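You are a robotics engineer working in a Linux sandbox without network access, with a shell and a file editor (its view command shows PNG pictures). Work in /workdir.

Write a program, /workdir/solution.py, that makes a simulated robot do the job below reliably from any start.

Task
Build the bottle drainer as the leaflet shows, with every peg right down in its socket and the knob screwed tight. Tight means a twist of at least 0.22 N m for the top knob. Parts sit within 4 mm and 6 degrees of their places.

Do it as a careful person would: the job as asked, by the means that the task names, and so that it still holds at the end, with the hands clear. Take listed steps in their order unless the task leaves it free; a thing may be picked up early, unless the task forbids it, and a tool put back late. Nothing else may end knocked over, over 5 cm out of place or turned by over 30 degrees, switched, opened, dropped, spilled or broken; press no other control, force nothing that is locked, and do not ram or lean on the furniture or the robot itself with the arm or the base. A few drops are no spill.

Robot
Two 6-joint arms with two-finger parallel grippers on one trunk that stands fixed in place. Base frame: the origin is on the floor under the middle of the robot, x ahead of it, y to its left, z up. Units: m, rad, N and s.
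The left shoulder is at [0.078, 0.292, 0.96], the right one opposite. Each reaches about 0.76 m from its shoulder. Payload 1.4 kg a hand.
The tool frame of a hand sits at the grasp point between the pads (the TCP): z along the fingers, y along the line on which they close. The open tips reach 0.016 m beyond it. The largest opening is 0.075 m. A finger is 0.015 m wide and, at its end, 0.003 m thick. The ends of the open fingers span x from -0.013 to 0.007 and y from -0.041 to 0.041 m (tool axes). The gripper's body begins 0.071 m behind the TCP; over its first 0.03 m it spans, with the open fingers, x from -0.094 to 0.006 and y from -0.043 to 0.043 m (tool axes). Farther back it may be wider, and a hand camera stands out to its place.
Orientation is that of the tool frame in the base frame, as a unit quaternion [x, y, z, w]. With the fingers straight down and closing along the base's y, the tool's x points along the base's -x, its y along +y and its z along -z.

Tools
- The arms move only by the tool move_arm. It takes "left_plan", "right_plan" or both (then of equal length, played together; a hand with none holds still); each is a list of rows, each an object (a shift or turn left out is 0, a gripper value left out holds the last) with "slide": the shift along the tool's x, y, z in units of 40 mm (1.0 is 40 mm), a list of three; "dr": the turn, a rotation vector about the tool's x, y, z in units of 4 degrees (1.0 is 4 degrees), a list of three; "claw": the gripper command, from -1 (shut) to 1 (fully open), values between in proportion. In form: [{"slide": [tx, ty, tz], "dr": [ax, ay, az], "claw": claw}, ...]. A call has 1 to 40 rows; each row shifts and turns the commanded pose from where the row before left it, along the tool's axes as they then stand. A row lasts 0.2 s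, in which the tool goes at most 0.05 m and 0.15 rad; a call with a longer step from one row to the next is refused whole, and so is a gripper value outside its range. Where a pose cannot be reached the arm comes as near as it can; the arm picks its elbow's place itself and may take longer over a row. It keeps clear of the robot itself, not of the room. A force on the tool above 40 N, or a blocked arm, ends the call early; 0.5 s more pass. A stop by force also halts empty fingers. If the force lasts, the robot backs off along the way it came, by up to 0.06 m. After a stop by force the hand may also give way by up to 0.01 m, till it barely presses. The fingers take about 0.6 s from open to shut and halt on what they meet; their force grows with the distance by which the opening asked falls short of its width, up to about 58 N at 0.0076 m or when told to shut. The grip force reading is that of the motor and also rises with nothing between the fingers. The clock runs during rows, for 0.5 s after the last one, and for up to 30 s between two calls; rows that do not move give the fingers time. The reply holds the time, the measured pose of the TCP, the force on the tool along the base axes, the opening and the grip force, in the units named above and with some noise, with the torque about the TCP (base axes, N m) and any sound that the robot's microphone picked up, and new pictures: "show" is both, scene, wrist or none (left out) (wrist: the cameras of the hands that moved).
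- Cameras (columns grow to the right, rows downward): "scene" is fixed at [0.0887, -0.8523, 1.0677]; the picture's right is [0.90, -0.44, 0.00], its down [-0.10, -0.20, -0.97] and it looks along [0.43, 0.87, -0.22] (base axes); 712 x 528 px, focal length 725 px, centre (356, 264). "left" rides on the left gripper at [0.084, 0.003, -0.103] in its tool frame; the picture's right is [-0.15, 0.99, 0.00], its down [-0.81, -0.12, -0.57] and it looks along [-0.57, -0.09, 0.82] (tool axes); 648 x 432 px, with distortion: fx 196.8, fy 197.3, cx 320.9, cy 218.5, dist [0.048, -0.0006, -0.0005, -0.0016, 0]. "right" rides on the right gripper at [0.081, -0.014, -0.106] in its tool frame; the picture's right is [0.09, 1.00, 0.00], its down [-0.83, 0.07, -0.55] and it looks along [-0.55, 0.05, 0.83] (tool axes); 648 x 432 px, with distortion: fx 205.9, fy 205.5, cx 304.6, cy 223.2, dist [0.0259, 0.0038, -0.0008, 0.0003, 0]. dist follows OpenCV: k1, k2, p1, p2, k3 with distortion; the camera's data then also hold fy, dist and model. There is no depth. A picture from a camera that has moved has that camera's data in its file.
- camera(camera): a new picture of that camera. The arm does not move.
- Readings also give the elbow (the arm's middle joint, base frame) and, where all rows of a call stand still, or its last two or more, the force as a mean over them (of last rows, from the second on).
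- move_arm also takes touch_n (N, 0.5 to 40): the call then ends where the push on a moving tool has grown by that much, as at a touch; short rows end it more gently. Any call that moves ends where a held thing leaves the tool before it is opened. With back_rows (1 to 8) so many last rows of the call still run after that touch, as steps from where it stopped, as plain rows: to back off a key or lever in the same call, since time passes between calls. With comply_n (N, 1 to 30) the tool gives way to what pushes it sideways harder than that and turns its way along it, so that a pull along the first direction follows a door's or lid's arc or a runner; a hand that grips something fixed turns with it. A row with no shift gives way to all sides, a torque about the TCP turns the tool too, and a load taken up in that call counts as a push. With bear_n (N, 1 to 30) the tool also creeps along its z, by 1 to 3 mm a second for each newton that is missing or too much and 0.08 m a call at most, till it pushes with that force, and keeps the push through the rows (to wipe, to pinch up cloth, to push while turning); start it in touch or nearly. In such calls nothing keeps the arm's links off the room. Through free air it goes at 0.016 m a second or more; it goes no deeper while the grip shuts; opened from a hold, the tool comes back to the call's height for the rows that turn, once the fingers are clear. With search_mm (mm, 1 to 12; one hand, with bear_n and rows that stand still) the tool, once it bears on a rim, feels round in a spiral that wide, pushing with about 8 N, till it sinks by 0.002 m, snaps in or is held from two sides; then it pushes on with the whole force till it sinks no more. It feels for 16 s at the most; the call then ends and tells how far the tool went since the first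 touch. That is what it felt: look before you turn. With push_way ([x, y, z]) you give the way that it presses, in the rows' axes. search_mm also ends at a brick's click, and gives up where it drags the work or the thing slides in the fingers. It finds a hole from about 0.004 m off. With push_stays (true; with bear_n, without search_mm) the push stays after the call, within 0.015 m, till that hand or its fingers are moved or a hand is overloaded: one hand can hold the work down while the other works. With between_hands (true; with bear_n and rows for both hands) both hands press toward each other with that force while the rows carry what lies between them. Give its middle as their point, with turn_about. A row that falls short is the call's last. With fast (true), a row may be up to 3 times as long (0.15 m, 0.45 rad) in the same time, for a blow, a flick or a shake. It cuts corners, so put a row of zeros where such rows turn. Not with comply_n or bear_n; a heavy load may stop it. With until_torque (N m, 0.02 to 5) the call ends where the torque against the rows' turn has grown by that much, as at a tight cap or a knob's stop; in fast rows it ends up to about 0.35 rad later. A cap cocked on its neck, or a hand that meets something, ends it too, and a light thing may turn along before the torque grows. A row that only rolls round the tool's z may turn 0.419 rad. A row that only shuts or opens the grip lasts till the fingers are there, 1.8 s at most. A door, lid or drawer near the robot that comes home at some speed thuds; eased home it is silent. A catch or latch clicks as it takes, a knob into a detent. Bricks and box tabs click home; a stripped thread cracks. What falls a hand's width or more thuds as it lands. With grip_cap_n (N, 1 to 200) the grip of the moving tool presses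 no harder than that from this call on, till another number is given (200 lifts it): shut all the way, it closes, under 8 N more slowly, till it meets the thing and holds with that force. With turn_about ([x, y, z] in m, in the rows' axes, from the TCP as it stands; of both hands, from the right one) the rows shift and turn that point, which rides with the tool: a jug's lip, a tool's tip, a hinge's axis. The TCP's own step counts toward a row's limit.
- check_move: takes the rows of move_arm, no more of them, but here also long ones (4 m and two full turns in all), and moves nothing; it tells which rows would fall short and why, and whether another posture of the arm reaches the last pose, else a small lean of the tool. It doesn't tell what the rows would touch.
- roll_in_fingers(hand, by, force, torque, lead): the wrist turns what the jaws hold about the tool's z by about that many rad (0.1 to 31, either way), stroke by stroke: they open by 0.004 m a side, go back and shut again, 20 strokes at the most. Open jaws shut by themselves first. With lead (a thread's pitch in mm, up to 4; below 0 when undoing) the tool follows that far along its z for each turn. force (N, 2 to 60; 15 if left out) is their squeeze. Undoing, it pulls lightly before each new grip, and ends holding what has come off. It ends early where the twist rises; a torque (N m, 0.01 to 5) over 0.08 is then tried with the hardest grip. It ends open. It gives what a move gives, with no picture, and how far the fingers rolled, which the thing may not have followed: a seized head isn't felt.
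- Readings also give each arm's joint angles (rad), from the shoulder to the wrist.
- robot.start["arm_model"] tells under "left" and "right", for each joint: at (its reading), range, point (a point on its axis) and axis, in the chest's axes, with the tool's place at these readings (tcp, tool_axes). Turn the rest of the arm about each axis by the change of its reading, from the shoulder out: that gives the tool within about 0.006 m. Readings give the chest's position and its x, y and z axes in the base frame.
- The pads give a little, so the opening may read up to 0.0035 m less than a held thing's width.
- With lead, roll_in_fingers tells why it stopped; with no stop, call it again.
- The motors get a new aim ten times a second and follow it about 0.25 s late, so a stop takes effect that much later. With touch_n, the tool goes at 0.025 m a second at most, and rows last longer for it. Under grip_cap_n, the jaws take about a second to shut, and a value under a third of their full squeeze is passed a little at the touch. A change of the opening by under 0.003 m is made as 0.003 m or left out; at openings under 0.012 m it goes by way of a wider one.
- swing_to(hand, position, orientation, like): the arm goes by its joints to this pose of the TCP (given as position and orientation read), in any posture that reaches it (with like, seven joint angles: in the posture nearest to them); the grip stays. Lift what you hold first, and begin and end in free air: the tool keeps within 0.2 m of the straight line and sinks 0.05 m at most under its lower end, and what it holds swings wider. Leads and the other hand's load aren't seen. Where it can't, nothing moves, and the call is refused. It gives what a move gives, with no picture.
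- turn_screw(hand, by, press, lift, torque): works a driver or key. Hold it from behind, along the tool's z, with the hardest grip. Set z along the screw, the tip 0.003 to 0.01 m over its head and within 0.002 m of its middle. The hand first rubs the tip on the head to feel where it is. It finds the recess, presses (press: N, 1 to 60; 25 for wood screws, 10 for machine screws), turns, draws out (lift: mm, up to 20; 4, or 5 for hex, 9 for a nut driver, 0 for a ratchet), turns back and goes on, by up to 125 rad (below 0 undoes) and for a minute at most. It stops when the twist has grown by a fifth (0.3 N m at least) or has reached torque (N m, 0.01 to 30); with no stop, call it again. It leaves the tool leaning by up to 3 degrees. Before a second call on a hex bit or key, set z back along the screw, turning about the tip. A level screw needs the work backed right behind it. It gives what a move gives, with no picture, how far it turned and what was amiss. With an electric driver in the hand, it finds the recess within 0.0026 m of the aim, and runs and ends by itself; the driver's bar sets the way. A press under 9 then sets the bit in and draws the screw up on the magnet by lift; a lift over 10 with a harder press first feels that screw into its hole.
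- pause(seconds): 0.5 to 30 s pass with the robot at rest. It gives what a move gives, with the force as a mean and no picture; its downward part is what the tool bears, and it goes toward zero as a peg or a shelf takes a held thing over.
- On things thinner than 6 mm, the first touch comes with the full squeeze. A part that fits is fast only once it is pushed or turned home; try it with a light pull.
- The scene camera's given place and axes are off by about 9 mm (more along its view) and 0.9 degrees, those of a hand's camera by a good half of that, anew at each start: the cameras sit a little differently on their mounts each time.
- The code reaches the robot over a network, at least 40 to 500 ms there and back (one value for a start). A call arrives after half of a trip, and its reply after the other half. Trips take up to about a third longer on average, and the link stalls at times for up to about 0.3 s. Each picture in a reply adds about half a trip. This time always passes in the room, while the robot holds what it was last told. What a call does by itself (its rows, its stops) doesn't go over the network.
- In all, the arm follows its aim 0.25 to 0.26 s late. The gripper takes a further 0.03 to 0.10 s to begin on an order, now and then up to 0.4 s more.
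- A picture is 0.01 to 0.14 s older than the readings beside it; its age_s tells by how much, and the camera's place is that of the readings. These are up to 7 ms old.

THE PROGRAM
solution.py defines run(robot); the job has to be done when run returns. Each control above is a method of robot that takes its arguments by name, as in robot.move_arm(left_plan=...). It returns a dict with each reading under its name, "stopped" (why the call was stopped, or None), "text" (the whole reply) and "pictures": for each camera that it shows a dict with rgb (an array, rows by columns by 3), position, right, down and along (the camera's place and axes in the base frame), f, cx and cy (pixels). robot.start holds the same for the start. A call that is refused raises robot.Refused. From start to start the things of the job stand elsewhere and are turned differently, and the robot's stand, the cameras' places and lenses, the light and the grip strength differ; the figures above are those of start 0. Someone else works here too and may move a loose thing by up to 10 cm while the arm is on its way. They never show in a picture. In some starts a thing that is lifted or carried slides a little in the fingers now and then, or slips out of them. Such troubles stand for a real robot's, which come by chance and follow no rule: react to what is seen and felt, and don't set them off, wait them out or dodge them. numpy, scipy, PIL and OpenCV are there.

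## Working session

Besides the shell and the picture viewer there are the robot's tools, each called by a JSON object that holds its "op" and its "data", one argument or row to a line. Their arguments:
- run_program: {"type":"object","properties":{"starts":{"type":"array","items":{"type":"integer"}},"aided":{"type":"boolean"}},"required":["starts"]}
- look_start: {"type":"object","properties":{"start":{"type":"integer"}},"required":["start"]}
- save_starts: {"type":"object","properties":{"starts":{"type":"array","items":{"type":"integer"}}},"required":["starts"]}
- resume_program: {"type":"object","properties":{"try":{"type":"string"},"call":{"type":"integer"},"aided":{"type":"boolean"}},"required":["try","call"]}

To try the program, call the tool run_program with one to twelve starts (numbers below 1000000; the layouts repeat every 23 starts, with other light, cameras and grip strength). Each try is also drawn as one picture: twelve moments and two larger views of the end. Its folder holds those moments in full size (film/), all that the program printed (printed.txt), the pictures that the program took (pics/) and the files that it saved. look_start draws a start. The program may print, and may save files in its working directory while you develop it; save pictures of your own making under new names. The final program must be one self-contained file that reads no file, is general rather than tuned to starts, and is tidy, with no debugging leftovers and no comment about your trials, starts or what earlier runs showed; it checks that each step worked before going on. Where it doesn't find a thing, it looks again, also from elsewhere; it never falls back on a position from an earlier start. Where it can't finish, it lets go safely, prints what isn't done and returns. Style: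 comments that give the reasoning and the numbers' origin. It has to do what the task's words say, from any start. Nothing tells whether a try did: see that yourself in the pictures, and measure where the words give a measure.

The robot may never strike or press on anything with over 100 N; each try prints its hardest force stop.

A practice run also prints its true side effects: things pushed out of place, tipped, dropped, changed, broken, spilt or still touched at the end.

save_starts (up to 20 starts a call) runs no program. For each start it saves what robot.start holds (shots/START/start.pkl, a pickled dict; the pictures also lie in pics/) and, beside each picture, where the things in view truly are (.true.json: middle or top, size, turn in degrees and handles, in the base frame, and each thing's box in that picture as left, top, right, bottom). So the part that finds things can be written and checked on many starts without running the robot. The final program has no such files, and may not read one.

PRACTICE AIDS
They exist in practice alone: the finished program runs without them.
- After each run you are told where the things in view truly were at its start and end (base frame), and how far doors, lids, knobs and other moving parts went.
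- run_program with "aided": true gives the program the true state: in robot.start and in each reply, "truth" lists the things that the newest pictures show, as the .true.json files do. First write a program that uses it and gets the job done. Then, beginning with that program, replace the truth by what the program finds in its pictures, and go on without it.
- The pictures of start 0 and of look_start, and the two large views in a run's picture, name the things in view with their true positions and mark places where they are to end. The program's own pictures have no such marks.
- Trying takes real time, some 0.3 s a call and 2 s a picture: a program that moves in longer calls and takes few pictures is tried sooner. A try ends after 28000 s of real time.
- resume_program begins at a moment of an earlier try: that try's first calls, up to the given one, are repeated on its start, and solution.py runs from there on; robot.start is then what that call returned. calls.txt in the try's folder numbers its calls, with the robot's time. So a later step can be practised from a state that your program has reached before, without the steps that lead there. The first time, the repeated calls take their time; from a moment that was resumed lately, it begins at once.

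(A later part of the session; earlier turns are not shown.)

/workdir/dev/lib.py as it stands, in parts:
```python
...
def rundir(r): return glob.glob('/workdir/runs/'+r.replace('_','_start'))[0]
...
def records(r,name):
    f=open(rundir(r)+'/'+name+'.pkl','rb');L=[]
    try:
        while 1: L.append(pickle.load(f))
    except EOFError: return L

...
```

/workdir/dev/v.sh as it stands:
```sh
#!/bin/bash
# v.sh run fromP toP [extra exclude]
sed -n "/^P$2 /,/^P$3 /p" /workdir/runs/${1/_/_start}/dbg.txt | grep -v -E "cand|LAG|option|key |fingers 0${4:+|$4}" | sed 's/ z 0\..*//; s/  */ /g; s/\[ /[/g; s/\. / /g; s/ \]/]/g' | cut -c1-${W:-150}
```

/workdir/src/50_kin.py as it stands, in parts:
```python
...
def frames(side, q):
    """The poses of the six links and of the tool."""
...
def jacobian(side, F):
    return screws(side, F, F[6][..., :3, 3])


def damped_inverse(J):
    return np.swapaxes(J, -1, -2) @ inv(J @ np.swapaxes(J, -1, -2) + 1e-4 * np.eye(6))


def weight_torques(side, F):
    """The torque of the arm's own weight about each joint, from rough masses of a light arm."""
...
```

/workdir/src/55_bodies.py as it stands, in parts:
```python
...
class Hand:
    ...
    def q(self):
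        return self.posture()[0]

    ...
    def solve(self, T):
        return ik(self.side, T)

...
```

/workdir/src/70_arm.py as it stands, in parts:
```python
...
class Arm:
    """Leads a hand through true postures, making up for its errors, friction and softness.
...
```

```bash
cd /workdir/runs; grep -n -B9 -A9 -E "lowered .* -51 114" 044_start222/dbg.txt | grep -v LAG | sed 's/ z 0\..*//; s/  */ /g' | cut -c1-170; cd ../dev; W=170 bash v.sh 044_214 150 158;  W=170 bash v.sh 044_226 139 145; W=170 bash v.sh 044_224 18 24
```

```text
1417- near [-0.4 0.1 4.6]
1419- near [-0.8 -1. -0.3]
1420- in [-0.4 -0.1 -0.1] [-0. -0. -0.] [ 0.4 -0.4 0.9]
1421- in [ 0.2 -0.6 -3.8] [-0.1 -0. 0. ] [0.9 0.1 0.9]
1422- in [ 0.4 0.8 -3. ] [-0.4 -0.2 0.1] [0.1 0.4 0.3]
1423- in [-0.6 0.1 -8.3] [-0.1 -0.1 0.1] [-2. 0.9 0.2]
1424- lowered [ 0. -0.2 3.2] -21 114.4 [-0.6 -1.3 2.1]
1425- lowered [-0.2 -1. 0.3] -36 114.4 [-0.2 -0.5 0.9]
1426: lowered [-1.8 -0.1 10.1] -51 114.4 [-0.7 -3.5 6.3]
1427-P62 c306 t664 right release<fill<<lambda> [-0.4 -0.4 -0.1] dis 0.85/460 gre 0.90/258 spa 0.75/76 kno 0.79/31 peg 0.87/76 peg 0.93/65 peg 0.95/41 peg 0.92/66
1428- vs truth dis [ 0. -2.5 1.2] -0.1; gre [-0.3 -2.5 1.8] 0.3; red [ 3. -2.4 1. ] -0.2; peg [ 0.1 -1.8 1.9]; peg [-0. -2.5 1. ]; peg [-0.3 -2.2 1.7]; peg [-0.3 -2.3 1.8
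1429- likeliest spacer [34, 34, 13, 11, 8, 8]
1430- proud 0.1 0.74 77 0.5
1432-done fit the spacer 666.9
1433- costs [np.float64(0.4)] ('right', 50)
1435-P63 c309 t672 right confirm<grasp<take [0.3 0.6 0.2] red 0.80/318
P150 c655 t1270 left confirm<grasp<take [-0.2 0.9 -0.4] dis 0.70/754 gre 0.66/423 red 0.70/157 spa 0.81/42 kno 0.92/16 rac 0.87/304 peg 0.89/5 peg 0.69/8 peg 0.86/42 peg 
P151 c657 t1273 left confirm<close_in<grasp [-0 -0.6 0.2] dis 0.67/583 gre 0.64/327 red 0.68/101 spa 0.68/30 rac 0.81/366 peg 0.82/11 peg 0.80/72 peg 0.83/68
 at grasp [-5.6 -0.3 -0.2]
P152 c660 t1276 left confirm<close_in<grasp [-0.3 -0.2 -0.1] dis 0.68/588 gre 0.65/329 red 0.67/103 spa 0.76/31 rac 0.82/366 peg 0.88/11 peg 0.75/71 peg 0.85/68
 at grasp [-5.3 -0.5 -0.9]
P153 c663 t1280 left confirm<close_in<grasp [-0.1 -0 -0.1] dis 0.68/618 gre 0.65/356 red 0.66/106 spa 0.75/31 rac 0.82/368 peg 0.89/34 peg 0.67/71 peg 0.83/68
 at grasp [-3.9 -0.2 -1.7]
P154 c666 t1283 left confirm<close_in<grasp [-0.1 0.1 -0.1] dis 0.66/571 gre 0.63/322 red 0.68/96 spa 0.74/30 rac 0.83/365 peg 0.89/11 peg 0.77/71 peg 0.82/69
 at grasp [-7 1.2 -2.7]
P155 c669 t1286 left confirm<close_in<grasp [0.1 -0 -0.1] dis 0.68/610 gre 0.65/351 red 0.68/102 spa 0.75/31 rac 0.82/366 peg 0.86/34 peg 0.64/71 peg 0.85/68
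 at grasp [-3.7 0.2 -1.9]
TROUBLE fit peg 3 in the red hub the fingers did not get hold of the peg P 155 c 669 close_in<grasp<take<fetch<fill<persist
 costs [np.float64(0.6), np.float64(1.3), np.float64(inf), np.float64(2.1)] ('left', 30)
P156 c672 t1290 left confirm<grasp<take [0.1 -0.3 0.2] dis 0.71/762 gre 0.67/418 red 0.68/162 spa 0.87/45 kno 0.93/19 rac 0.88/294 peg 0.83/7 peg 0.82/11 peg 0.90/42 peg 
P157 c674 t1294 left confirm<close_in<grasp [-0.3 0.3 -0.2] dis 0.67/606 gre 0.64/354 red 0.65/96 spa 0.75/31 rac 0.83/371 peg 0.86/33 peg 0.60/71 peg 0.83/68
 at grasp [-1.3 0.6 -0.6]
 shut 0.012 0.0134
P158 c677 t1298 left watch<lift<fetch [0.2 0.2 0.1] dis 0.69/719 gre 0.66/411 red 0.67/148 spa 0.81/39 kno 0.63/3 rac 0.85/221 peg 0.60/3 peg 0.70/6 peg 0.91/41 peg 0.88/
P139 c610 t1254 left confirm<close_in<grasp [0.3 -1.3 -0] dis 0.84/157 rac 0.84/304 peg 0.96/10 peg 0.84/64
 at grasp [4.3 -7.7 3.3]
P140 c613 t1258 left confirm<close_in<grasp [0.2 -0.3 0] dis 0.82/143 rac 0.85/308 peg 0.99/4 peg 0.84/57
 at grasp [1.6 -7 1.8]
P141 c616 t1261 left confirm<close_in<grasp [-0.3 0.1 -0.3] dis 0.83/147 rac 0.86/315 peg 0.97/5 peg 0.86/57
 at grasp [2.9 -5.2 1.8]
P142 c619 t1264 left confirm<close_in<grasp [0.2 -0.3 0.1] dis 0.83/141 rac 0.85/304 peg 0.98/5 peg 0.84/56
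 at grasp [-1.3 -5.9 -2]
P143 c622 t1268 left confirm<close_in<grasp [0.3 -0.1 0] dis 0.83/131 rac 0.85/317 peg 0.86/51
 at grasp [-2.1 -3.8 -0.9]
TROUBLE fit peg 4 in the red hub the fingers did not get hold of the peg P 143 c 622 close_in<grasp<take<fetch<fill<persist
 costs [np.float64(inf), np.float64(0.7), np.float64(4.5)] ('left', 30)
P144 c625 t1272 left confirm<grasp<take [0.2 0.1 0.1] dis 0.87/170 gre 0.87/113 rac 0.89/266 peg 0.85/24 peg 0.90/77
P145 c627 t1275 left confirm<close_in<grasp [-0 -0.2 -0.1] dis 0.82/133 rac 0.86/312 peg 0.85/50
P18 c100 t248 left confirm<grasp<take [-0.3 -0 -0.4] dis 0.55/603 gre 0.51/302 red 0.50/125 spa 0.65/40 kno 0.86/13 rac 0.76/42 rac 0.79/433 peg 0.70/70
P19 c102 t252 left confirm<close_in<grasp [0.1 0.1 -0.2] dis 0.57/616 gre 0.55/300 red 0.70/26 spa 0.55/38 kno 0.70/36 rac 0.56/18 rac 0.76/418 peg 0.70/59
 at grasp [0.1 -0.2 -1.8]
 shut 0.0118 0.0132
P20 c105 t256 left watch<lift<fetch [-0.2 0 -0.1] dis 0.57/601 gre 0.53/302 red 0.47/82 spa 0.66/40 kno 0.86/16 rac 0.76/41 rac 0.78/371 peg 0.73/70 peg 0.82/66
 in hand [33.2 -0.5 95.6] [-0.339 0.006 -0.941] x [0 -0.5 -0 5.9 0.4 -2.5] gap 0.0118
 second try 1 False [55.285 0.826] [62.341 0.887]
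TROUBLE fit peg 2 in the green hub there is no clear way for the arm P 20 c 105 route<go<enter<fill<persist
P21 c108 t276 right cross_check<fill<persist [0 -0 -0.1] dis 0.80/36 red 0.48/116 kno 0.69/28 rac 0.72/130 peg 0.94/60
 likeliest peg [-11, 11, 39, 39, 39, -5, -5]
 crossed 0.94 61 [0.5 -0 -0.4] [-0.2 0 0.1]
P22 c109 t276 left cross_check<fill<persist [0.1 -0.1 0] dis 0.60/428 gre 0.54/201 spa 0.58/5 rac 0.64/190 rac 0.83/32 peg 0.82/27 peg 0.78/66
 in hand [33.2 -0.5 94.9] [-0.336 0.005 -0.942] x [0.1 -0 -0.6 -0.9 -3.2 0.9] gap 0.0118
P23 c112 t290 left watch<check<enter [0.2 -0.1 -0.1] dis 0.64/462 gre 0.62/345 spa 0.65/17 rac 0.74/326 peg 0.73/68 peg 0.76/67
 in hand [33.3 -0.2 95.2] [-0.335 0.001 -0.942] x [0.1 0.2 -0.4 -4.7 -3.7 3.4] gap 0.0118
 at 30 [1.4 1.9 32.3]
P24 c114 t292 left watch<check<enter [-0.1 0.2 0] dis 0.62/474 gre 0.62/337 spa 0.64/18 rac 0.72/327 peg 0.71/72 peg 0.73/67
```

```bash
cd /workdir/runs; cat > ../dev/t66.py <<'E'
import sys,re,numpy as np
np.set_printoptions(suppress=True,linewidth=200,precision=1)
on=False
for l in open(f'/workdir/runs/{sys.argv[1].replace("_","_start")}/dbg.txt'):
    if l.startswith('P'+sys.argv[2]+' '): on=True
    if l.startswith('P'+sys.argv[3]+' '): break
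    if not on: continue
    if l.startswith('LAG'):
        a=np.array(l.split()[1:],float)
        print('  ',int(a[0]),np.array2string(a[1:7],precision=2),a[7:13].astype(int),'res',a[13:19]-a[20:26],'drift',a[26:32])
    elif l.startswith('P') or 'at grasp' in l: print(l[:60].rstrip())
E
python ../dev/t66.py 044_226 136 146; python ../dev/t66.py 044_214 148 158
```

```text
P136 c588 t1210 right watch<check<enter [-0.2  0.2 -0.2] dis
   1 [ 0.84  0.54  1.28  0.69  2.13 -0.21] [-1  1  1 -1 -1 -1] res [ 0.1 -3.3 -4.9  9.   0.3 -1.3] drift [-0.6 -1.   0.9 -1.2  0.   1.2]
   1 [ 0.84  0.54  1.28  0.69  2.13 -0.22] [0 0 0 0 0 0] res [ -5.8 -14.9  12.3  -8.7 -10.   -9.9] drift [-0.7 -1.2  1.3 -1.6  0.2  1.3]
   1 [ 0.84  0.54  1.29  0.68  2.12 -0.22] [-1 -1  1 -1 -1 -1] res [0.2 0.5 1.9 4.7 3.7 1.3] drift [-0.6 -1.4  1.2 -1.4  0.1  1.8]
P137 c604 t1233 right release<fill<persist [-0.3  0.  -0.2]
   1 [ 0.85  0.54  1.24  0.75  2.13 -0.2 ] [ 1 -1 -1  1  1  1] res [  1.1  -3.2   7.4 -10.8   0.6  -3.8] drift [-0.7 -1.6  1.2 -1.9  0.1  1.3]
   1 [-0.68 -0.22  1.84  1.08  1.58  0.01] [-1 -1  1  1 -1  1] res [ 0.5  4.  -5.2  2.6 -0.7 -1.6] drift [-0.7 -1.5  1.  -1.8 -0.9  2.1]
   -1 [0.23 0.81 1.17 0.71 1.67 0.21] [ 1  1 -1 -1  1  1] res [-6.6 -6.  -1.2 11.  13.8  0.7] drift [ 0.9  0.6  2.   0.7 -1.1 -1. ]
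P138 c608 t1251 left confirm<grasp<take [-0.1  0.7  0.1] dis
   -1 [0.23 0.87 1.26 0.57 1.68 0.21] [ 0  1  1 -1  1  0] res [-12.6  -8.5  -3.7   8.3  10.2  -7. ] drift [ 0.9  0.8  2.1  1.1 -1.1 -0.6]
P139 c610 t1254 left confirm<close_in<grasp [ 0.3 -1.3 -0. ]
   at grasp [ 4.3 -7.7  3.3]
   -1 [0.23 0.84 1.25 0.59 1.68 0.2 ] [ 0 -1 -1  1  1  0] res [-13.9  -2.4 -12.5  18.1   9.   -2.6] drift [ 0.9  0.9  2.4  1.6 -1.3 -0.4]
   -1 [0.23 0.86 1.26 0.56 1.69 0.21] [ 0  1  1 -1  1  1] res [-14.1  -4.2  -4.   15.    4.8  -2.9] drift [ 0.9  1.1  2.7  2.  -1.2 -0.2]
P140 c613 t1258 left confirm<close_in<grasp [ 0.2 -0.3  0. ]
   at grasp [ 1.6 -7.   1.8]
   -1 [0.23 0.84 1.25 0.59 1.69 0.21] [ 0 -1 -1  1  0  0] res [-15.4   1.4 -12.   15.3  10.5  -9.7] drift [ 0.9  1.4  3.   2.5 -1.  -0.1]
   -1 [0.23 0.86 1.26 0.56 1.68 0.2 ] [ 0  1  1 -1  0 -1] res [-13.7  -6.   -2.7   7.4  12.2   4.9] drift [ 1.   1.7  3.3  2.6 -0.6 -0. ]
P141 c616 t1261 left confirm<close_in<grasp [-0.3  0.1 -0.3]
   at grasp [ 2.9 -5.2  1.8]
   -1 [0.23 0.85 1.24 0.61 1.68 0.2 ] [ 0 -1 -1  1  0  1] res [-13.4  -7.7   3.    3.2  10.2   1. ] drift [ 1.   1.9  3.6  2.5 -0.5  0.6]
   -1 [0.23 0.85 1.26 0.57 1.68 0.21] [ 0  1  1 -1  0  0] res [-12.9   4.3  -1.2   7.1  10.1   5.2] drift [ 0.8  2.2  4.   2.5 -0.6  1. ]
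P142 c619 t1264 left confirm<close_in<grasp [ 0.2 -0.3  0.1]
   at grasp [-1.3 -5.9 -2. ]
   -1 [0.23 0.84 1.25 0.6  1.68 0.21] [-1 -1 -1  1  0  0] res [-7.1 -1.1 -5.7  4.9 10.5 -7.3] drift [ 0.8  2.6  3.9  2.5 -0.   1.5]
   -1 [0.22 0.85 1.26 0.56 1.68 0.2 ] [-1  1  1 -1  0 -1] res [-4.7  1.7  0.7  9.5 10.4  3.2] drift [1.1 3.5 4.1 2.4 0.  1.9]
P143 c622 t1268 left confirm<close_in<grasp [ 0.3 -0.1  0. ]
   at grasp [-2.1 -3.8 -0.9]
   -1 [0.24 0.81 1.18 0.7  1.67 0.21] [ 1 -1 -1  1 -1  1] res [-4.8 -0.4 -6.8  3.9  8.5  1.8] drift [1.  4.  4.1 2.4 0.7 2.9]
   -1 [0.22 0.81 1.17 0.72 1.68 0.2 ] [-1 -1 -1  1  1 -1] res [-2.9  1.5 -1.1  0.5  6.7  5.4] drift [1.2 4.6 4.3 3.4 0.5 4. ]
P144 c625 t1272 left confirm<grasp<take [0.2 0.1 0.1] dis 0.
   -1 [0.22 0.86 1.26 0.57 1.68 0.2 ] [ 0  1  1 -1  0  0] res [-8.1 -2.8 -2.2  0.4 11.6  8. ] drift [1.4 5.  4.3 4.  0.2 5.4]
P145 c627 t1275 left confirm<close_in<grasp [-0.  -0.2 -0.1]
   at grasp [ 2.3 -2.1  0.8]
   -1 [0.22 0.8  1.18 0.7  1.68 0.21] [ 0 -1 -1  1  0  0] res [ -3.1   4.8 -13.   13.2   5.5   1.6] drift [ 1.5  5.1  4.5  4.  -0.   5.8]
P148 c633 t1226 right watch<check<enter [-0.3  0.3 -0.2] dis
   1 [ 0.79  0.34  1.62  0.38  2.   -0.08] [-1  1  1 -1 -1 -1] res [ 0.3  1.6  3.5 -0.1  2.   0.8] drift [ 0.2 -1.1 -0.3  0.4 -1.   0.2]
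   1 [ 0.79  0.34  1.63  0.36  2.   -0.09] [-1  1  1 -1  0 -1] res [ 0.3  0.8 -3.9  7.8 -8.7  4. ] drift [ 0.2 -1.1 -0.5  0.3 -1.  -0.1]
   1 [ 0.79  0.34  1.63  0.36  2.   -0.09] [-1  1  0  0 -1  1] res [ 1.3  1.5 -8.2  6.4  3.7 -1.4] drift [ 0.1 -1.1 -0.4  0.4 -0.5 -0.3]
P149 c651 t1253 right release<fill<persist [ 0.   0.4 -0.1]
   1 [ 0.81  0.33  1.62  0.39  2.02 -0.08] [ 1 -1 -1  1  1  1] res [ 0.6  0.4 -1.   2.6 -0.4  6.5] drift [ 0.1 -1.  -0.3 -0.1 -0.7 -0.4]
   1 [-0.72 -0.24  1.85  1.06  1.55  0.01] [-1 -1  1  1 -1  1] res [ 0.9  3.3 -4.6  4.7  1.5 -1.8] drift [-0.2 -0.8 -0.4  0.7  0.1 -1.1]
   -1 [ 0.12  0.85  1.09  0.67  1.48 -0.15] [ 1  1 -1 -1 -1 -1] res [ -2.4  -8.8  28.5 -12.8   2.2   8.1] drift [-1.4  1.1  1.7  0.1 -0.9  0.4]
P150 c655 t1270 left confirm<grasp<take [-0.2  0.9 -0.4] dis
   -1 [ 0.11  0.9   1.2   0.51  1.48 -0.15] [ 0  1  1 -1  0  1] res [-3.2 -4.8 18.7 -1.  -5.1  6.2] drift [-1.9  1.2  1.4 -0.2 -1.   1.5]
P151 c657 t1273 left confirm<close_in<grasp [-0.  -0.6  0.2]
   at grasp [-5.6 -0.3 -0.2]
   -1 [ 0.11  0.89  1.19  0.56  1.48 -0.15] [ 0 -1 -1  1  0  1] res [-7.  -7.9 16.3 -7.7  0.8  6.1] drift [-2.5  1.1  1.4 -0.7 -0.5  2.2]
   -1 [ 0.11  0.89  1.21  0.51  1.48 -0.15] [ 0  1  1 -1  0  0] res [-6.3 -0.7  9.5  4.8  1.8 11.8] drift [-3.   1.1  1.5 -1.2 -0.7  3.2]
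P152 c660 t1276 left confirm<close_in<grasp [-0.3 -0.2 -0.1]
   at grasp [-5.3 -0.5 -0.9]
   -1 [ 0.11  0.88  1.19  0.55  1.48 -0.15] [ 0 -1 -1  1  0  0] res [-5.6 -4.9  8.6 -0.7  2.7 11.1] drift [-3.4  1.2  1.4 -1.3 -0.   3.6]
   -1 [ 0.11  0.89  1.21  0.51  1.48 -0.15] [ 0  1  1 -1  0  0] res [-5.2  1.6  8.  -0.8  4.5 11.2] drift [-3.7  1.3  1.5 -1.5  0.1  4.1]
P153 c663 t1280 left confirm<close_in<grasp [-0.1 -0.  -0.1]
   at grasp [-3.9 -0.2 -1.7]
   -1 [ 0.11  0.88  1.2   0.55  1.48 -0.15] [ 0 -1 -1  1  0  0] res [-4.4 -3.9  0.3  3.7  5.3 11.2] drift [-3.9  1.4  1.3 -1.6  0.5  4.6]
   -1 [ 0.11  0.89  1.21  0.51  1.48 -0.15] [ 0  1  1 -1  0  0] res [-4.4  4.4  8.9  6.1  3.8 11.1] drift [-4.   1.5  1.6 -1.6  0.6  5.2]
P154 c666 t1283 left confirm<close_in<grasp [-0.1  0.1 -0.1]
   at grasp [-7.   1.2 -2.7]
   -1 [ 0.11  0.89  1.19  0.56  1.48 -0.15] [ 0 -1 -1  1  0  1] res [-4.8 -8.7 12.8 -8.4 -5.3  3.1] drift [-4.3  1.6  1.4 -1.7  1.2  5.5]
   -1 [ 0.11  0.89  1.22  0.51  1.48 -0.14] [ 0  1  1 -1 -1  1] res [-4.   4.8  0.6  6.2  1.3  0.2] drift [-4.6  1.6  1.5 -2.2  0.9  6. ]
P155 c669 t1286 left confirm<close_in<grasp [ 0.1 -0.  -0.1]
   at grasp [-3.7  0.2 -1.9]
   -1 [ 0.12  0.85  1.09  0.67  1.48 -0.15] [ 0 -1 -1  1  0 -1] res [ 0.6  5.2  6.2 -2.6 -1.6  1.3] drift [-4.7  1.8  1.3 -1.9  1.6  6.3]
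   -1 [ 0.11  0.84  1.12  0.65  1.48 -0.14] [-1 -1  1 -1 -1  1] res [-4.2  5.7  0.1  4.2  2.5  0.9] drift [-4.8  1.8  0.8 -2.   1.9  6.4]
P156 c672 t1290 left confirm<grasp<take [ 0.1 -0.3  0.2] dis
   -1 [ 0.11  0.89  1.23  0.5   1.48 -0.14] [ 0  1  1 -1  0  0] res [-3.1  3.  -4.1  7.5  2.4  5.9] drift [-4.7  2.4  0.6 -1.6  2.3  7.4]
P157 c674 t1294 left confirm<close_in<grasp [-0.3  0.3 -0.2]
   at grasp [-1.3  0.6 -0.6]
   -1 [ 0.11  0.85  1.12  0.65  1.48 -0.14] [ 0 -1 -1  1  0  0] res [-3.3 -1.8 11.4 -3.2  0.5  5.5] drift [-4.7  2.5  0.6 -1.6  2.8  7.7]
```

```bash
cd /workdir/dev; cat > t67.py <<'E'
from lib import *
np.set_printoptions(suppress=True,linewidth=200,precision=1)
A=[]
for d in sorted(glob.glob('/workdir/runs/04[34]_*')):
    L=[];P=''
    for l in open(d+'/dbg.txt'):
        if l.startswith('P'): P=' '.join(l.split()[:5])
        if l.startswith('LAG'):
            a=np.array(l.split()[1:],float);side=int(a[0]);q=a[1:7];ways=a[7:13];res=(a[13:19]-a[20:26])*1e-3
            F=frames(side,q);J=jacobian(side,F);H=damped_inverse(J)
            fr=Arm.FRICTION*(1+Arm.BEARING*np.abs(weight_torques(side,F)))
            S0=np.diag(Arm.SCATTER**2+((ways==0)*0.65*fr)**2)+(H*Arm.JITTER)@(H*Arm.JITTER).T+(H*3*Arm.DRIFT)@(H*3*Arm.DRIFT).T
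            S1=S0+(H*25*Arm.DRIFT)@(H*25*Arm.DRIFT).T
            ll=lambda S:-0.5*res@np.linalg.solve(S,res)-0.5*np.linalg.slogdet(S)[1]
            L.append((side,ll(S1)-ll(S0),res@np.linalg.solve(S0,res),(J@res)[:3]*1e3,P))
    A+=[l[1:3] for l in L]
    for i,l in enumerate(L):
        prev=[m for m in L[:i] if m[0]==l[0]][-2:]
        if l[1]>8 and all(m[1]<4 for m in prev):
            nx=[m for m in L[i+1:] if m[0]==l[0]][:3]
            print(d[-12:],l[4],round(l[1]),round(l[2]),l[3],*[m[3] for m in nx])
A=np.array(A);print(len(A),np.percentile(A,[50,90,99,99.5,99.9],axis=0).T)
E
OMP_NUM_THREADS=1 python t67.py | sed 's/  */ /g' | cut -c1-200
```

```text
043_start171 P129 c569 t1078 right release<fill<persist 49 121 [-3.2 -8.3 2.9] [-5.8 -9.3 4.5] [-4.6 -5.6 3.5] [-7. -6.8 0.3]
043_start171 P148 c663 t1271 left release<fill<persist 10 37 [ 3.3 1.3 -3.1] [ 0.3 -0.3 -2.8] [-1.7 -5. -1.6] [-0.4 -2.9 0.7]
043_start171 P157 c716 t1392 left release<fill<persist 10 37 [ 0.9 1.9 -4.3] [ 1.1 -0.2 0. ] [-0.2 0.3 -1.4]
043_start207 P10 c61 t140 left release<fill<<lambda> 10 45 [5.4 0.1 5.3] [ 1.6 -2.2 2.4] [ 1.2 -1. 0.5] [-1.5 -0.9 -0.6]
043_start207 P28 c147 t285 left release<fill<persist 9 36 [-0.5 -2.5 2.9] [ 2.4 -1.9 2.8] [ 0.7 -4. 2.9] [ 3.1 -1.7 1.5]
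043_start207 P59 c297 t587 right release<fill<<lambda> 9 35 [ 4.5 -1.8 1.2] [ 0.7 -1.1 -0.5] [1.3 0.5 1.1] [-4.2 3.1 -2.8]
043_start207 P141 c592 t1134 left release<fill<persist 11 39 [-1.1 4. 1.3] [-1.2 3.5 0.7] [-1. 3.1 1.8] [-2.5 1.2 3.4]
043_start207 P144 c601 t1156 right watch<lift<fetch 8 35 [-2.5 1.2 3.4] [-2.3 1.9 3.8] [-3.5 3.4 1.4] [-1.8 2. 3. ]
043_start207 P153 c653 t1234 right release<fill<persist 10 38 [ 1.4 -2.2 -3.3] [-0.8 2. -0.8] [ 0.4 3.3 -0.3] [-0.4 1.2 0.1]
043_start207 P168 c731 t1383 right release<fill<persist 16 50 [ 3.7 -2.4 -2.3] [-0. 1.4 1.1] [ 3.5 -2.8 -1. ]
043_start208 9 38 [-1.3 -1.2 2.2] [-0. -1.1 -0. ] [1. 0.5 0.1] [ 0.4 -0.5 -0.3]
043_start209 P135 c592 t1376 left release<fill<persist 13 47 [-2.1 -3.2 -1.3] [-3.2 1.6 -1.9] [-2.7 -2.2 -2.6] [-1.9 -2.7 -0.8]
043_start209 P142 c628 t1452 right release<fill<persist 21 62 [-4.6 3. -1.6] [-2.9 -0.2 -1.6] [-1.5 3.3 -1.4] [-2. 2.3 -0.1]
043_start209 P154 c688 t1606 right watch<lift<fetch 18 58 [ 2.2 -3.7 -1.8] [ 0.4 -1.9 -3.1] [ 2.7 -0.7 2.9] [ 3.5 -1.9 1.6]
043_start209 P163 c738 t1702 right release<fill<persist 44 109 [-7. 4.3 -0.4]
043_start210 9 38 [-0.8 -1.5 1. ] [ 1. -0.7 0.2] [ 1.1 0.8 -0.3] [-0.3 -0.7 1.2]
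043_start210 P150 c637 t1276 right release<fill<persist 14 45 [-2.3 1.2 4.5] [ 0.2 -0.2 3.3] [ 0.9 -0. 1.4] [-1.5 1.3 -0.3]
043_start210 P174 c767 t1538 left release<fill<persist 10 35 [-2.4 0.8 -3.2] [ 1.1 -0.8 3.1] [-1.5 0.4 -3.8]
043_start211 P7 c51 t131 left release<fill<<lambda> 9 38 [ 7. -2. 6.6] [-1.7 -1.5 -1.2] [-1.4 -1. -1. ] [-1.8 -0.3 -0.8]
043_start211 P118 c511 t1068 right release<fill<persist 13 48 [-3.2 3.1 -4.7] [-2.6 2.8 -3. ] [1.2 3.4 1.2] [-4.2 5. -3. ]
043_start211 P131 c564 t1159 left watch<enter<fill 48 135 [ -0.4 0.4 -14.3] [ 0.9 2.8 -4.5] [-0.9 0.4 0.4] [-3.4 -2.4 1.2]
043_start211 P155 c701 t1443 left release<fill<persist 8 33 [-3. -1.3 3.2] [ 1.3 2.2 -0.4] [-3.7 -1. 2.4]
043_start212 P116 c510 t1097 right release<fill<persist 13 43 [-3.5 -2.9 1.4] [-3. -3.8 2. ] [-3.6 -5.2 1.7] [-6.4 -1. -1.9]
043_start213 P132 c544 t1063 right let_go<tighten<<lambda> 10 37 [-1.1 0.5 7.3] [-0.9 0.1 -0.8] [ 1.3 -2.2 -1.6] [-0.7 -2. -0.9]
043_start213 P150 c631 t1208 right release<fill<persist 35 88 [-6.2 -6. -0.1] [-4.5 -5. -1. ] [-5. -6.9 0.3] [-4.4 -7.2 -1.3]
043_start213 P178 c778 t1486 left release<fill<persist 10 36 [ 1. 2.3 -3.9] [-0.5 0.2 3.9] [ 0.4 1.1 -4.6]
043_start214 P62 c302 t641 right watch<enter<fill 9 39 [ 0.2 0.4 -12.6] [ -0.2 0.8 -12.1] [-1.2 -0.5 0.4] [-0. -1.6 0.3]
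043_start214 P77 c360 t747 right watch<enter<fill 12 42 [-0.9 0. -6.9] [-0.5 -1. 1.2] [-0.1 -0. 1.5] [ 0.7 -1.3 -0.5]
043_start214 P179 c789 t1592 left watch<lift<fetch 20 58 [ 1.8 -5.5 -4.5] [ 2.1 -7. 0.9] [ 3.1 -7.2 -4. ] [ 6.2 -6.4 5.7]
043_start214 P201 c889 t1831 left watch<lift<fetch 83 207 [-3.6 -5.3 -6.5] [-2.8 -3.9 -6.4] [ -2. -5.9 -14.5] [ -1.2 -4.4 -13.4]
043_start214 P223 c989 t2075 left watch<lift<fetch 72 183 [-1.7 -6.2 -3.9] [-0.9 -7. -4.2] [ 0.3 -6.7 1.7] [-1.7 -8. 2.6]
043_start215 P109 c487 t1015 right release<fill<persist 15 53 [-3.4 4.5 -3.5] [-3.5 1.3 -1.3] [-3.3 2.7 -4.4] [-2. 3.9 -2.5]
043_start215 P112 c496 t1037 left confirm<close_in<grasp 8 38 [-3.7 2.7 -5.8] [ 0.2 -1.9 0.4] [ 0.2 2.3 -1.5] [-1.2 0.5 -1.3]
043_start215 P118 c528 t1081 left release<fill<persist 9 36 [-3.1 4. -0.9] [-2.5 0.2 -1.4] [-0.8 2.4 -0.9] [ 1.8 -0.9 -2. ]
043_start215 P130 c584 t1176 left release<fill<persist 21 61 [-5. -3.2 0.6] [-2.4 0. -0.4] [-1.2 0. -0.6] [-1.5 -0.7 -1.3]
043_start215 P148 c680 t1390 left release<fill<persist 11 39 [-4.3 -1.6 -0.3] [ 2.3 1.4 -1.5] [-7.3 -1.3 0.9]
043_start216 P75 c339 t723 left watch<enter<fill 15 52 [0.8 2.6 2.7] [1.9 1.8 0.1] [-0.1 -0.4 0.4] [-4. 4. -3.5]
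043_start216 P126 c531 t1117 right release<fill<persist 29 88 [-4. 4. -3.5] [-2.6 4.4 -3.4] [-1.8 1.9 -1.9] [-2.4 4.9 -0.7]
043_start216 P133 c552 t1152 left watch<lift<fetch 23 67 [ 5.2 0.4 -2.4] [ 3.4 -0.1 -3. ] [ 5.4 -0.8 1.2] [ 4.3 0.3 -1.3]
043_start216 P144 c619 t1257 left release<fill<persist 49 120 [-6.3 -4.7 3.1] [-5.3 1.4 -0.7] [-1.9 2.6 -1.3] [-1.4 -0.2 2. ]
043_start216 P167 c733 t1488 left watch<lift<fetch 25 67 [ 5.2 -2. 0.2] [ 3.6 -0.9 -4.7] [ 1.4 -0.4 -6. ] [ 2.3 -0.2 -14.1]
043_start216 P182 c810 t1647 left release<fill<persist 51 122 [-8.3 -1.7 2.1] [ 1.1 1.5 -1.8] [-9.4 -2.5 2.3]
043_start218 P127 c556 t1178 right release<fill<persist 31 84 [ 0.1 -0. 7.4] [-0.4 -1.4 5.4] [ 0.7 -1.1 5.7] [ 1.4 -1.3 4.1]
044_start214 P149 c651 t1253 right release<fill<persist 9 38 [-3.6 1.8 -3.8] [-4.7 1.2 -3.4] [-1.6 3.9 -0.5] [-3.5 3.7 -3.1]
044_start214 P176 c775 t1516 left watch<lift<fetch 10 37 [ 2.8 -0.7 1. ] [ 2.3 -0.6 0.6] [ 0.2 1.4 -3.5] [ 2. -2.1 3.9]
044_start214 P182 c811 t1588 left let_go<shove<plan 9 35 [-5.3 -0.1 -3.4] [-1.9 -1.2 -1.9] [-1. -0.6 -1.1] [ 2.3 -1.1 1.6]
044_start214 P188 c840 t1640 left release<fill<persist 15 46 [-4.9 -1.5 -1.3] [ 0.4 0.8 -1.7] [-2.1 -1.5 -0.6]
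044_start219 P137 c614 t1390 right release<fill<persist 26 76 [ 1.5 4.6 -0.6] [2.9 4.6 1.6] [ 0.8 5.3 -3.5] [ 1.4 6.6 -2.3]
044_start219 P142 c629 t1425 left watch<lift<fetch 14 51 [ 1.9 1.4 -1.5] [ 1.9 1.1 -1.1] [-0.6 1.5 -5. ] [ 0.1 0.7 -1.3]
044_start219 P145 c649 t1461 left release<fill<persist 47 117 [-7. -3.7 1.4] [-3.5 3.2 -2.4] [-0.9 3. -0.8] [0.1 2. 0.3]
044_start219 P160 c727 t1684 left watch<lift<fetch 15 49 [ 4.1 -1.1 -2.3] [ 4.2 -1.3 -0.6] [ 3.7 -1.4 -0.3] [ 2.4 -0.4 -1.1]
044_start219 P163 c748 t1728 left release<fill<persist 78 179 [-9.8 -2. 2.5] [0.4 0.5 0. ] [-10. -1.9 2.8]
044_start220 P33 c173 t382 right watch<check<enter 10 45 [-5.2 -0.7 -6. ] [-3.2 0.9 -2.4] [-0.1 -0.2 -0.9] [0.7 0.4 2. ]
044_start220 P143 c625 t1307 left watch<check<enter 9 43 [-0.7 3.8 -3.6] [ 0.2 2. -2.1] [-3. -2. 0.5] [2.3 0.2 0. ]
044_start221 P122 c548 t1213 left release<fill<persist 12 46 [-2.4 -3.8 -1.2] [-1.2 -0.4 -3.4] [ 0.6 -1.9 5. ] [-1. -2.4 0.7]
044_start221 P126 c560 t1242 right watch<lift<fetch 8 37 [ 1. -2.1 -0.6] [ 3.2 -1.6 0. ] [ 2.1 -0. 0.6] [ 4.2 -3.9 -0.5]
044_start221 P134 c595 t1301 right watch<lift<fetch 12 42 [ 3.7 -1.6 0.1] [ 3.6 -1.4 -0.9] [ 0.4 -0.2 1.1] [ 0.9 -0.2 -9.9]
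044_start221 P137 c618 t1343 right release<fill<persist 39 98 [-5.7 4.6 -0.9] [2.7 1.1 0.4] [-5.3 2.8 0.3] [ 1.3 1.3 -0.7]
044_start222 P10 c55 t150 left watch<check<enter 11 39 [2.2 1.3 7.4] [ 1.3 1.1 -11.4] [-1.2 -1. 0.3] [ 2. -1.8 -0.1]
044_start222 P28 c141 t319 left watch<check<enter 13 49 [-5.2 -0.8 -6.8] [-1.6 0. 1.1] [-0.4 -0.7 0.1] [ 2.2 -0.5 1.7]
044_start222 P61 c294 t647 right watch<check<enter 59 153 [-0.7 0.2 14.4] [-1.6 1.7 6.7] [0.6 1.1 0.8] [-0.8 4.1 2.7]
044_start222 P144 c614 t1306 left release<fill<persist 8 37 [-3.6 -2.2 -3.8] [-3.7 -3.7 -0.7] [-3.6 -5. -0.7] [-3.4 -5.1 -2.6]
044_start222 P152 c650 t1373 right release<fill<persist 14 49 [-5.6 -2.8 -2.1] [-3.7 0.1 -1.9] [-0.9 -3.8 0.7] [-3.4 -0.8 -1.8]
044_start222 P165 c710 t1492 right let_go<shove<plan 13 43 [-3.4 -2.7 0.2] [-0.8 -0.8 1.5] [-2.1 -0.4 1. ] [ 1. 3.2 -3. ]
044_start222 P175 c759 t1594 right release<fill<persist 10 37 [-4.2 -1.8 0.1] [-0.8 -3.6 -1.3] [-2.6 -1.7 -1. ] [ 0.4 0.3 -1.7]
044_start222 P182 c793 t1660 right look_at<inspect<<lambda> 18 50 [-4.8 2.2 2. ]
044_start223 P18 c98 t201 right watch<check<enter 9 39 [-5.1 1.4 -4. ] [1.3 1.3 1.9] [-0.4 -1.1 -0.4] [ 0.1 0.5 -0.8]
044_start223 P66 c336 t692 left confirm<close_in<grasp 13 55 [-4.3 3.7 -9.4] [ 3.4 -1.9 5.6] [-2.7 -0.6 -3.2] [1. 0.4 0.9]
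044_start223 P131 c585 t1209 right release<fill<persist 8 34 [-1.3 2. 3. ] [ 0.7 -1. 2.1] [0.7 0.6 1.6] [-0.1 1.8 2.5]
044_start223 P158 c725 t1490 left release<fill<persist 8 35 [ 1.1 0.3 -3.3] [-0.4 -0.1 2.2] [-0.6 -0.2 -2. ] [0.4 0.5 2.5]
044_start224 P66 c332 t726 left release<fill<<lambda> 11 47 [-5.1 -3.3 -6.3] [-2.8 -1.2 -0.7] [-4.1 2.2 -1.3] [-3.1 3. 0.8]
044_start224 P116 c505 t1154 right let_go<tighten<<lambda> 29 86 [ 5. -1.4 5.9] [ 1.3 -4.2 4.5] [ 1.5 -3.3 5.6] [3. 0.3 2.1]
044_start224 P123 c524 t1195 left watch<check<enter 15 48 [2.9 1.4 5. ] [3.6 1.2 6.5] [0.8 1.5 2.7] [ 1.5 -0.8 1. ]
044_start224 P128 c552 t1244 left watch<check<enter 9 36 [1.9 1.5 6.4] [ 1.7 -0.9 5.6] [-0.1 -0.9 0.6] [ 3.1 -1.4 3.8]
044_start224 P134 c579 t1300 left release<fill<persist 10 37 [-4.5 -1.7 -3.3] [-1.1 -2.9 -2.8] [-2. -2.2 0.9] [-0.7 0.7 0.3]
044_start225 P125 c557 t1174 right release<fill<persist 11 43 [-0.3 1.6 -3.9] [-1.2 0. -1.3] [-1.9 1.6 -0.8] [2.2 0.4 0.5]
044_start226 P137 c604 t1233 right release<fill<persist 33 90 [-0.4 6. 2.8] [2.2 8.3 5. ] [1.7 8.8 3.9] [0.1 8.6 2.4]
044_start226 P146 c630 t1280 left watch<lift<fetch 11 44 [5.1 1. 1.2] [2.3 1.5 1. ] [-1.5 1.2 -2.7] [2.7 0.1 3.3]
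044_start226 P149 c656 t1320 left release<fill<persist 20 57 [-3.5 -2.6 4. ] [-1.6 3.6 -0.6] [-0.2 2.7 -0.4] [0.7 2.6 1.1]
044_start226 P160 c710 t1465 left watch<lift<fetch 13 43 [ 1.1 -3.4 -4.4] [ 3.3 0.3 -3.4] [ 0.6 -1.2 -4.6] [ 1.5 -0.1 -1.7]
044_start226 P163 c738 t1513 left release<fill<persist 20 58 [-0.7 4.3 5.7] [-2.1 4.9 1.2] [-3.1 1.8 -2.2] [0.4 4.9 1.8]
044_start226 P167 c749 t1532 left watch<lift<fetch 19 56 [ 3.8 -3.3 -2.5] [ 3.3 -2. -2.6] [ 2.8 -0.2 -4.1] [ 1.5 0.3 -16.6]
044_start226 P170 c771 t1574 left release<fill<persist 24 65 [-5.2 -2.4 2.3] [ 0.8 -0.9 -0.8] [-5.2 -1.3 2.6]
044_start227 P122 c538 t1194 left watch<check<enter 9 32 [2.3 3.5 0.3] [ 1.1 2.9 -2.7] [ 2. -1.9 2.6] [ 2.5 -1.9 7.1]
044_start227 P130 c585 t1270 left release<fill<persist 9 34 [-3.4 -0.6 -2.6] [2.8 1.4 0.9] [-1.8 -1.4 -1.2] [ 2. -0. 0.5]
044_start228 P139 c595 t1214 right release<fill<persist 9 37 [-0.3 0.2 1.7] [ 0.6 -0.7 2.2] [-0.1 0.3 1.6] [2.3 3.2 2.9]
044_start228 P151 c646 t1310 left watch<check<enter 12 41 [1.4 2.6 5.2] [ 0.9 -0.1 -9.7] [ 2.4 2.1 -0.2] [-4.1 -1.9 -1.4]
044_start228 P152 c667 t1342 left release<fill<persist 14 45 [-4.1 -1.9 -1.4] [-2. -0.3 -1.8] [-1.6 -2.1 -1.7] [-2.3 -1. -1.7]
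044_start228 P174 c774 t1589 left watch<lift<fetch 24 66 [5. 0.4 5.9] [ 3.1 -0.9 1.8] [2.6 1. 3.1] [ 0.4 3.2 -13.9]
044_start228 P177 c795 t1626 left release<fill<persist 11 40 [-4.1 -0.1 -2.4] [ 0.3 0.9 -2.2] [-1.5 1.3 -1.1] [ 0.1 1.3 -0.3]
5762 [[ -3.9 0.8 28.5 57.1 84.6]
 [ 6.5 17.2 85.5 147.1 212.1]]
```

```bash
cd /workdir/dev; cat > t68.py <<'E'
from lib import *
np.set_printoptions(suppress=True,linewidth=200,precision=1)
d=rundir(sys.argv[1])
for sd in (-1,1):
    P=''
    for l in open(d+'/dbg.txt'):
        if l.startswith('P'): P=' '.join(l.split()[:3])
        if l.startswith('LAG'):
            a=np.array(l.split()[1:],float);side=int(a[0]);q=a[1:7];ways=a[7:13];res=(a[13:19]-a[20:26])*1e-3
            if side==sd and q[0]<-0.55 and q[1]<0:
                F=frames(side,q);J=jacobian(side,F)
                print(side,P,''.join('-0+'[int(w)+1] for w in ways),'lag',a[13:19],'res',(J@res)*1e3,'drift',a[26:32],a[32:38].round())
C=records(sys.argv[1],'calls')
print([(i,n,x['stopped']) for i,(n,x) in enumerate(C) if n=='swing_to' or x.get('stopped')])
E
OMP_NUM_THREADS=1 python t68.py 044_219 | sed 's/  */ /g' | cut -c1-220; sed -n '/^def frames/,/^def ik/p' ../src/50_kin.py
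```

```text
-1 --+-++ lag [-4.9 -6.2 7.1 -7.5 2.8 5.1] res [ 0.6 -0.7 -0.2 -4.4 0.7 -3.7] drift [-0.5 0. 0.1 -0.1 -0.4 -0. ] [ 0. -6. -6. -1. 0. 0.]
-1 --+--- lag [ -8. -13. 10.7 -11.4 -9.7 -10.7] res [-0.6 0.4 -0.1 2.2 -3.6 -0.1] drift [-0. 0.2 0.7 -0.8 0.2 0. ] [ 0. -10. -10. 1. 1. -0.]
-1 P28 c157 t372 --++-+ lag [-15.7 -12.8 10. 10.7 -13.2 -1.4] res [-1.8 -0.3 0.8 -3.2 -1.2 -0.9] drift [-0.7 1.8 -0.7 0.8 1.8 2.2] [ 0. -23. -5. -12. -1. -0.]
-1 P68 c344 t797 --++++ lag [-11.1 -17. 14.7 4. 7.2 4.8] res [-1. -0.5 0.2 3.3 -2.1 4.2] drift [-0.9 1.8 -0.1 0.7 -0.5 0.8] [ 0. -20. -7. -10. -4. -0.]
-1 P145 c649 t1461 --+++- lag [-10.8 -27.3 21.8 13.4 21.9 2.5] res [-7. -3.7 1.4 3. 7.1 10.5] drift [ 0.8 3.9 -1.5 3.1 -0.8 12.7] [ 0. -17. -5. -8. 30. 0.]
-1 P163 c748 t1728 --++-+ lag [-15.5 -28.1 20. 13.3 1.3 18. ] res [-9.8 -2. 2.5 0.2 -2.4 5.1] drift [ 3.8 2.7 -1.1 3.9 1.8 19.3] [ 0. -12. 25. -23. 32. -0.]
-1 P165 c755 t1763 --++00 lag [-13.5 -28.2 18. 16.6 14.2 11.7] res [-10. -1.9 2.8 3. 1.5 7.5] drift [ 3.5 2.7 -0.9 4.4 1.7 19. ] [ 0. -11. 25. -22. 32. -0.]
1 +-+-++ lag [ 3.4 -13.3 12. -13.2 7.9 3.2] res [-0.3 -0.2 0.7 -4. -3.7 2.3] drift [0. 0. 0. 0. 0. 0.] [0. 0. 0. 0. 0. 0.]
1 --+-++ lag [ -7.5 -7.5 9.4 -13.1 7.5 7.2] res [-0.1 -0.9 -0.1 1. -1.7 -3.6] drift [-0.1 0.4 -0.1 -0.5 -0.2 0.3] [ 0. -6. -9. -13. -0. -0.]
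1 P4 c41 t123 --++-- lag [-10.6 -9.3 8.3 10.7 -14.9 -6.5] res [-1.1 -0.3 -1.8 7.1 1.3 -1.3] drift [-0.1 0.3 0.8 -0.7 -0.4 -1.5] [ 0. -9. -17. -2. -1. -0.]
1 P62 c321 t739 --++-+ lag [ -9.9 -2.9 -0.9 10.5 -13.6 2.2] res [-0. -0.2 -0.9 0.9 0.7 1.2] drift [ 0.7 -1.6 1.9 0.7 -2.3 -2. ] [ 0. -9. -12. -2. -15. -0.]
1 P137 c614 t1390 --+++- lag [-10.6 -12.9 12.3 10.4 5.4 -6.6] res [-0.5 0.5 -1.3 2.2 0.2 -3.9] drift [-1.2 -0.5 0.7 1.4 -0.6 0.6] [ 0. -13. -16. -2. -11. 0.]
1 P151 c690 t1593 --++-- lag [ -9.5 -17.1 18.3 11.6 -12.8 -9.9] res [-0.8 1.1 -1.9 2.2 3.3 1. ] drift [-2.1 -0. 0.4 1.8 0.2 -0.6] [ 0. -15. -15. -1. -14. -0.]
1 P164 c752 t1748 --++00 lag [-11.4 -20.4 20. 11.3 1.9 -1.7] res [-1.5 -0.2 -0.6 -1.6 3.9 -6. ] drift [-2.6 0.5 -0.7 1.6 0. -0.4] [ 0. -17. -13. -1. -14. -0.]
[(1, 'swing_to', None), (3, 'swing_to', None), (513, 'move_arm', 'stopped in row 6 (right hand): the torque grew by the amount asked; the commanded pose is now the measured one'), (514, 'swing_to', None), (520, 'move_arm
def frames(side, q):
    """The poses of the six links and of the tool."""
    q = np.moveaxis(np.asarray(q), -1, 0)
    steps = (hinge(2, side * q[0], shoulder(side)), hinge(1, q[1], 0.02 * EX),
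             hinge(1, q[2] - CRANK, UPPER_ARM * EZ), hinge(1, q[3] + CRANK, FOREARM * EZ),
             hinge(0, side * (q[4] - np.pi / 2), WRIST * EZ), hinge(2, side * q[5]), shift(TOOL))
    return list(itertools.accumulate(steps, np.matmul))


def fk(side, q):
    return frames(side, q)[6]


def ik(side, T):
```

```bash
cd /workdir/dev; cat > t69.py <<'E'
from lib import *
C=records('044_219','calls')
for i in (400,512,513,514,515,519,520,521,522,560):
    n,x=C[i];print(i,n,x.get('left_joint angles'),x.get('left_position'),x.get('left_ft_force'),x.get('left_ft_torque'),bool(x.get('stopped')))
print([i for i,(n,x) in enumerate(C) if x.get('stopped')])
E
OMP_NUM_THREADS=1 python t69.py; grep -n "other" ../src/*.py | grep -v '"""\|#' | cut -c1-170; grep -n "other" dbg.py
```

```text
400 move_arm [-0.675, -0.227, 0.0, 1.836, 1.084, 1.578, 0.003] [0.2717, 0.4712, 1.0323] [0.7, 0.8, 0.7] [-0.01, -0.01, 0.02] False
512 move_arm [-0.675, -0.227, 0.0, 1.836, 1.084, 1.578, 0.003] [0.2716, 0.4711, 1.0322] [2.1, 0.4, 0.3] [0.02, -0.04, -0.07] False
513 move_arm [-0.675, -0.227, 0.0, 1.836, 1.084, 1.578, 0.002] [0.272, 0.4708, 1.0321] [0.5, -0.6, 0.3] [0.03, -0.01, 0.01] True
514 swing_to [-0.675, -0.227, 0.0, 1.836, 1.084, 1.578, 0.002] [0.272, 0.4708, 1.0321] [0.7, -0.4, 0.2] [-0.03, 0.01, -0.02] False
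515 move_arm [-0.675, -0.227, 0.0, 1.836, 1.084, 1.578, 0.002] [0.272, 0.4708, 1.0321] [-0.6, 0.5, -0.6] [-0.02, -0.01, 0.04] False
519 move_arm [-0.675, -0.227, 0.0, 1.836, 1.084, 1.578, 0.002] [0.272, 0.4708, 1.0321] [0.6, -0.2, -0.3] [0.01, 0.03, -0.01] False
520 move_arm [-0.674, -0.227, 0.0, 1.836, 1.084, 1.578, 0.003] [0.272, 0.4706, 1.0319] [0.4, -0.1, -0.2] [0.04, -0.01, 0.0] True
521 swing_to [-0.674, -0.227, 0.0, 1.836, 1.084, 1.578, 0.002] [0.2721, 0.4706, 1.0319] [-0.4, 0.1, 0.2] [0.01, 0.06, -0.03] False
522 move_arm [-0.674, -0.227, 0.0, 1.836, 1.084, 1.578, 0.002] [0.2721, 0.4706, 1.0319] [0.2, -0.2, 0.4] [0.01, 0.0, -0.01] False
560 camera None None None None False
[513, 520]
../src/55_bodies.py:96:    def rides_on(self, other):
../src/55_bodies.py:97:        return self is other or isinstance(self.parent, Thing) and self.parent.rides_on(other)
../src/60_scene.py:91:        other = next(c for c in self.cameras if c is not view.camera)
../src/60_scene.py:92:        limbs = [Limb(other.hand, k, shape) for k, shape in [*LINKS.items(), (6, other.shape)]]
../src/60_scene.py:93:        return [view.camera.hand, other.hand, *limbs, *self.known()]
../src/75_space.py:20:        other = next(c for c in scene.cameras if c is not arm.camera)
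../src/75_space.py:21:        limbs = [Limb(other.hand, k, s) for k, s in [*LINKS.items(), (6, other.shape), (6, other.hand.shape)]]
../src/80_job.py:15:    def other(self, arm):
../src/80_job.py:54:        self.park(self.other(arm))
../src/80_job.py:71:            self.park(self.other(arm))
../src/85_handle.py:145:        self.park(self.other(arm))
../src/85_handle.py:244:        other, was = self.other(arm), thing.in_parent()
../src/85_handle.py:248:        self.park(other)
../src/85_handle.py:251:        self.go(other, Space(self.scene, other).viewpoint(other.camera, thing.middle, 0.22, 25 * DEG))
../src/85_handle.py:258:        fit = self.scene.likeliest(self.look(other), thing, np.arange(-30, 31, 10) * DEG, pivoted, 15)
../src/85_handle.py:268:        the first ones teach the arm its lag, and each of the last is another chance at a light force.
../src/85_handle.py:288:        self.park(self.other(arm))
../src/88_turn.py:85:        self.park(self.other(arm))
```

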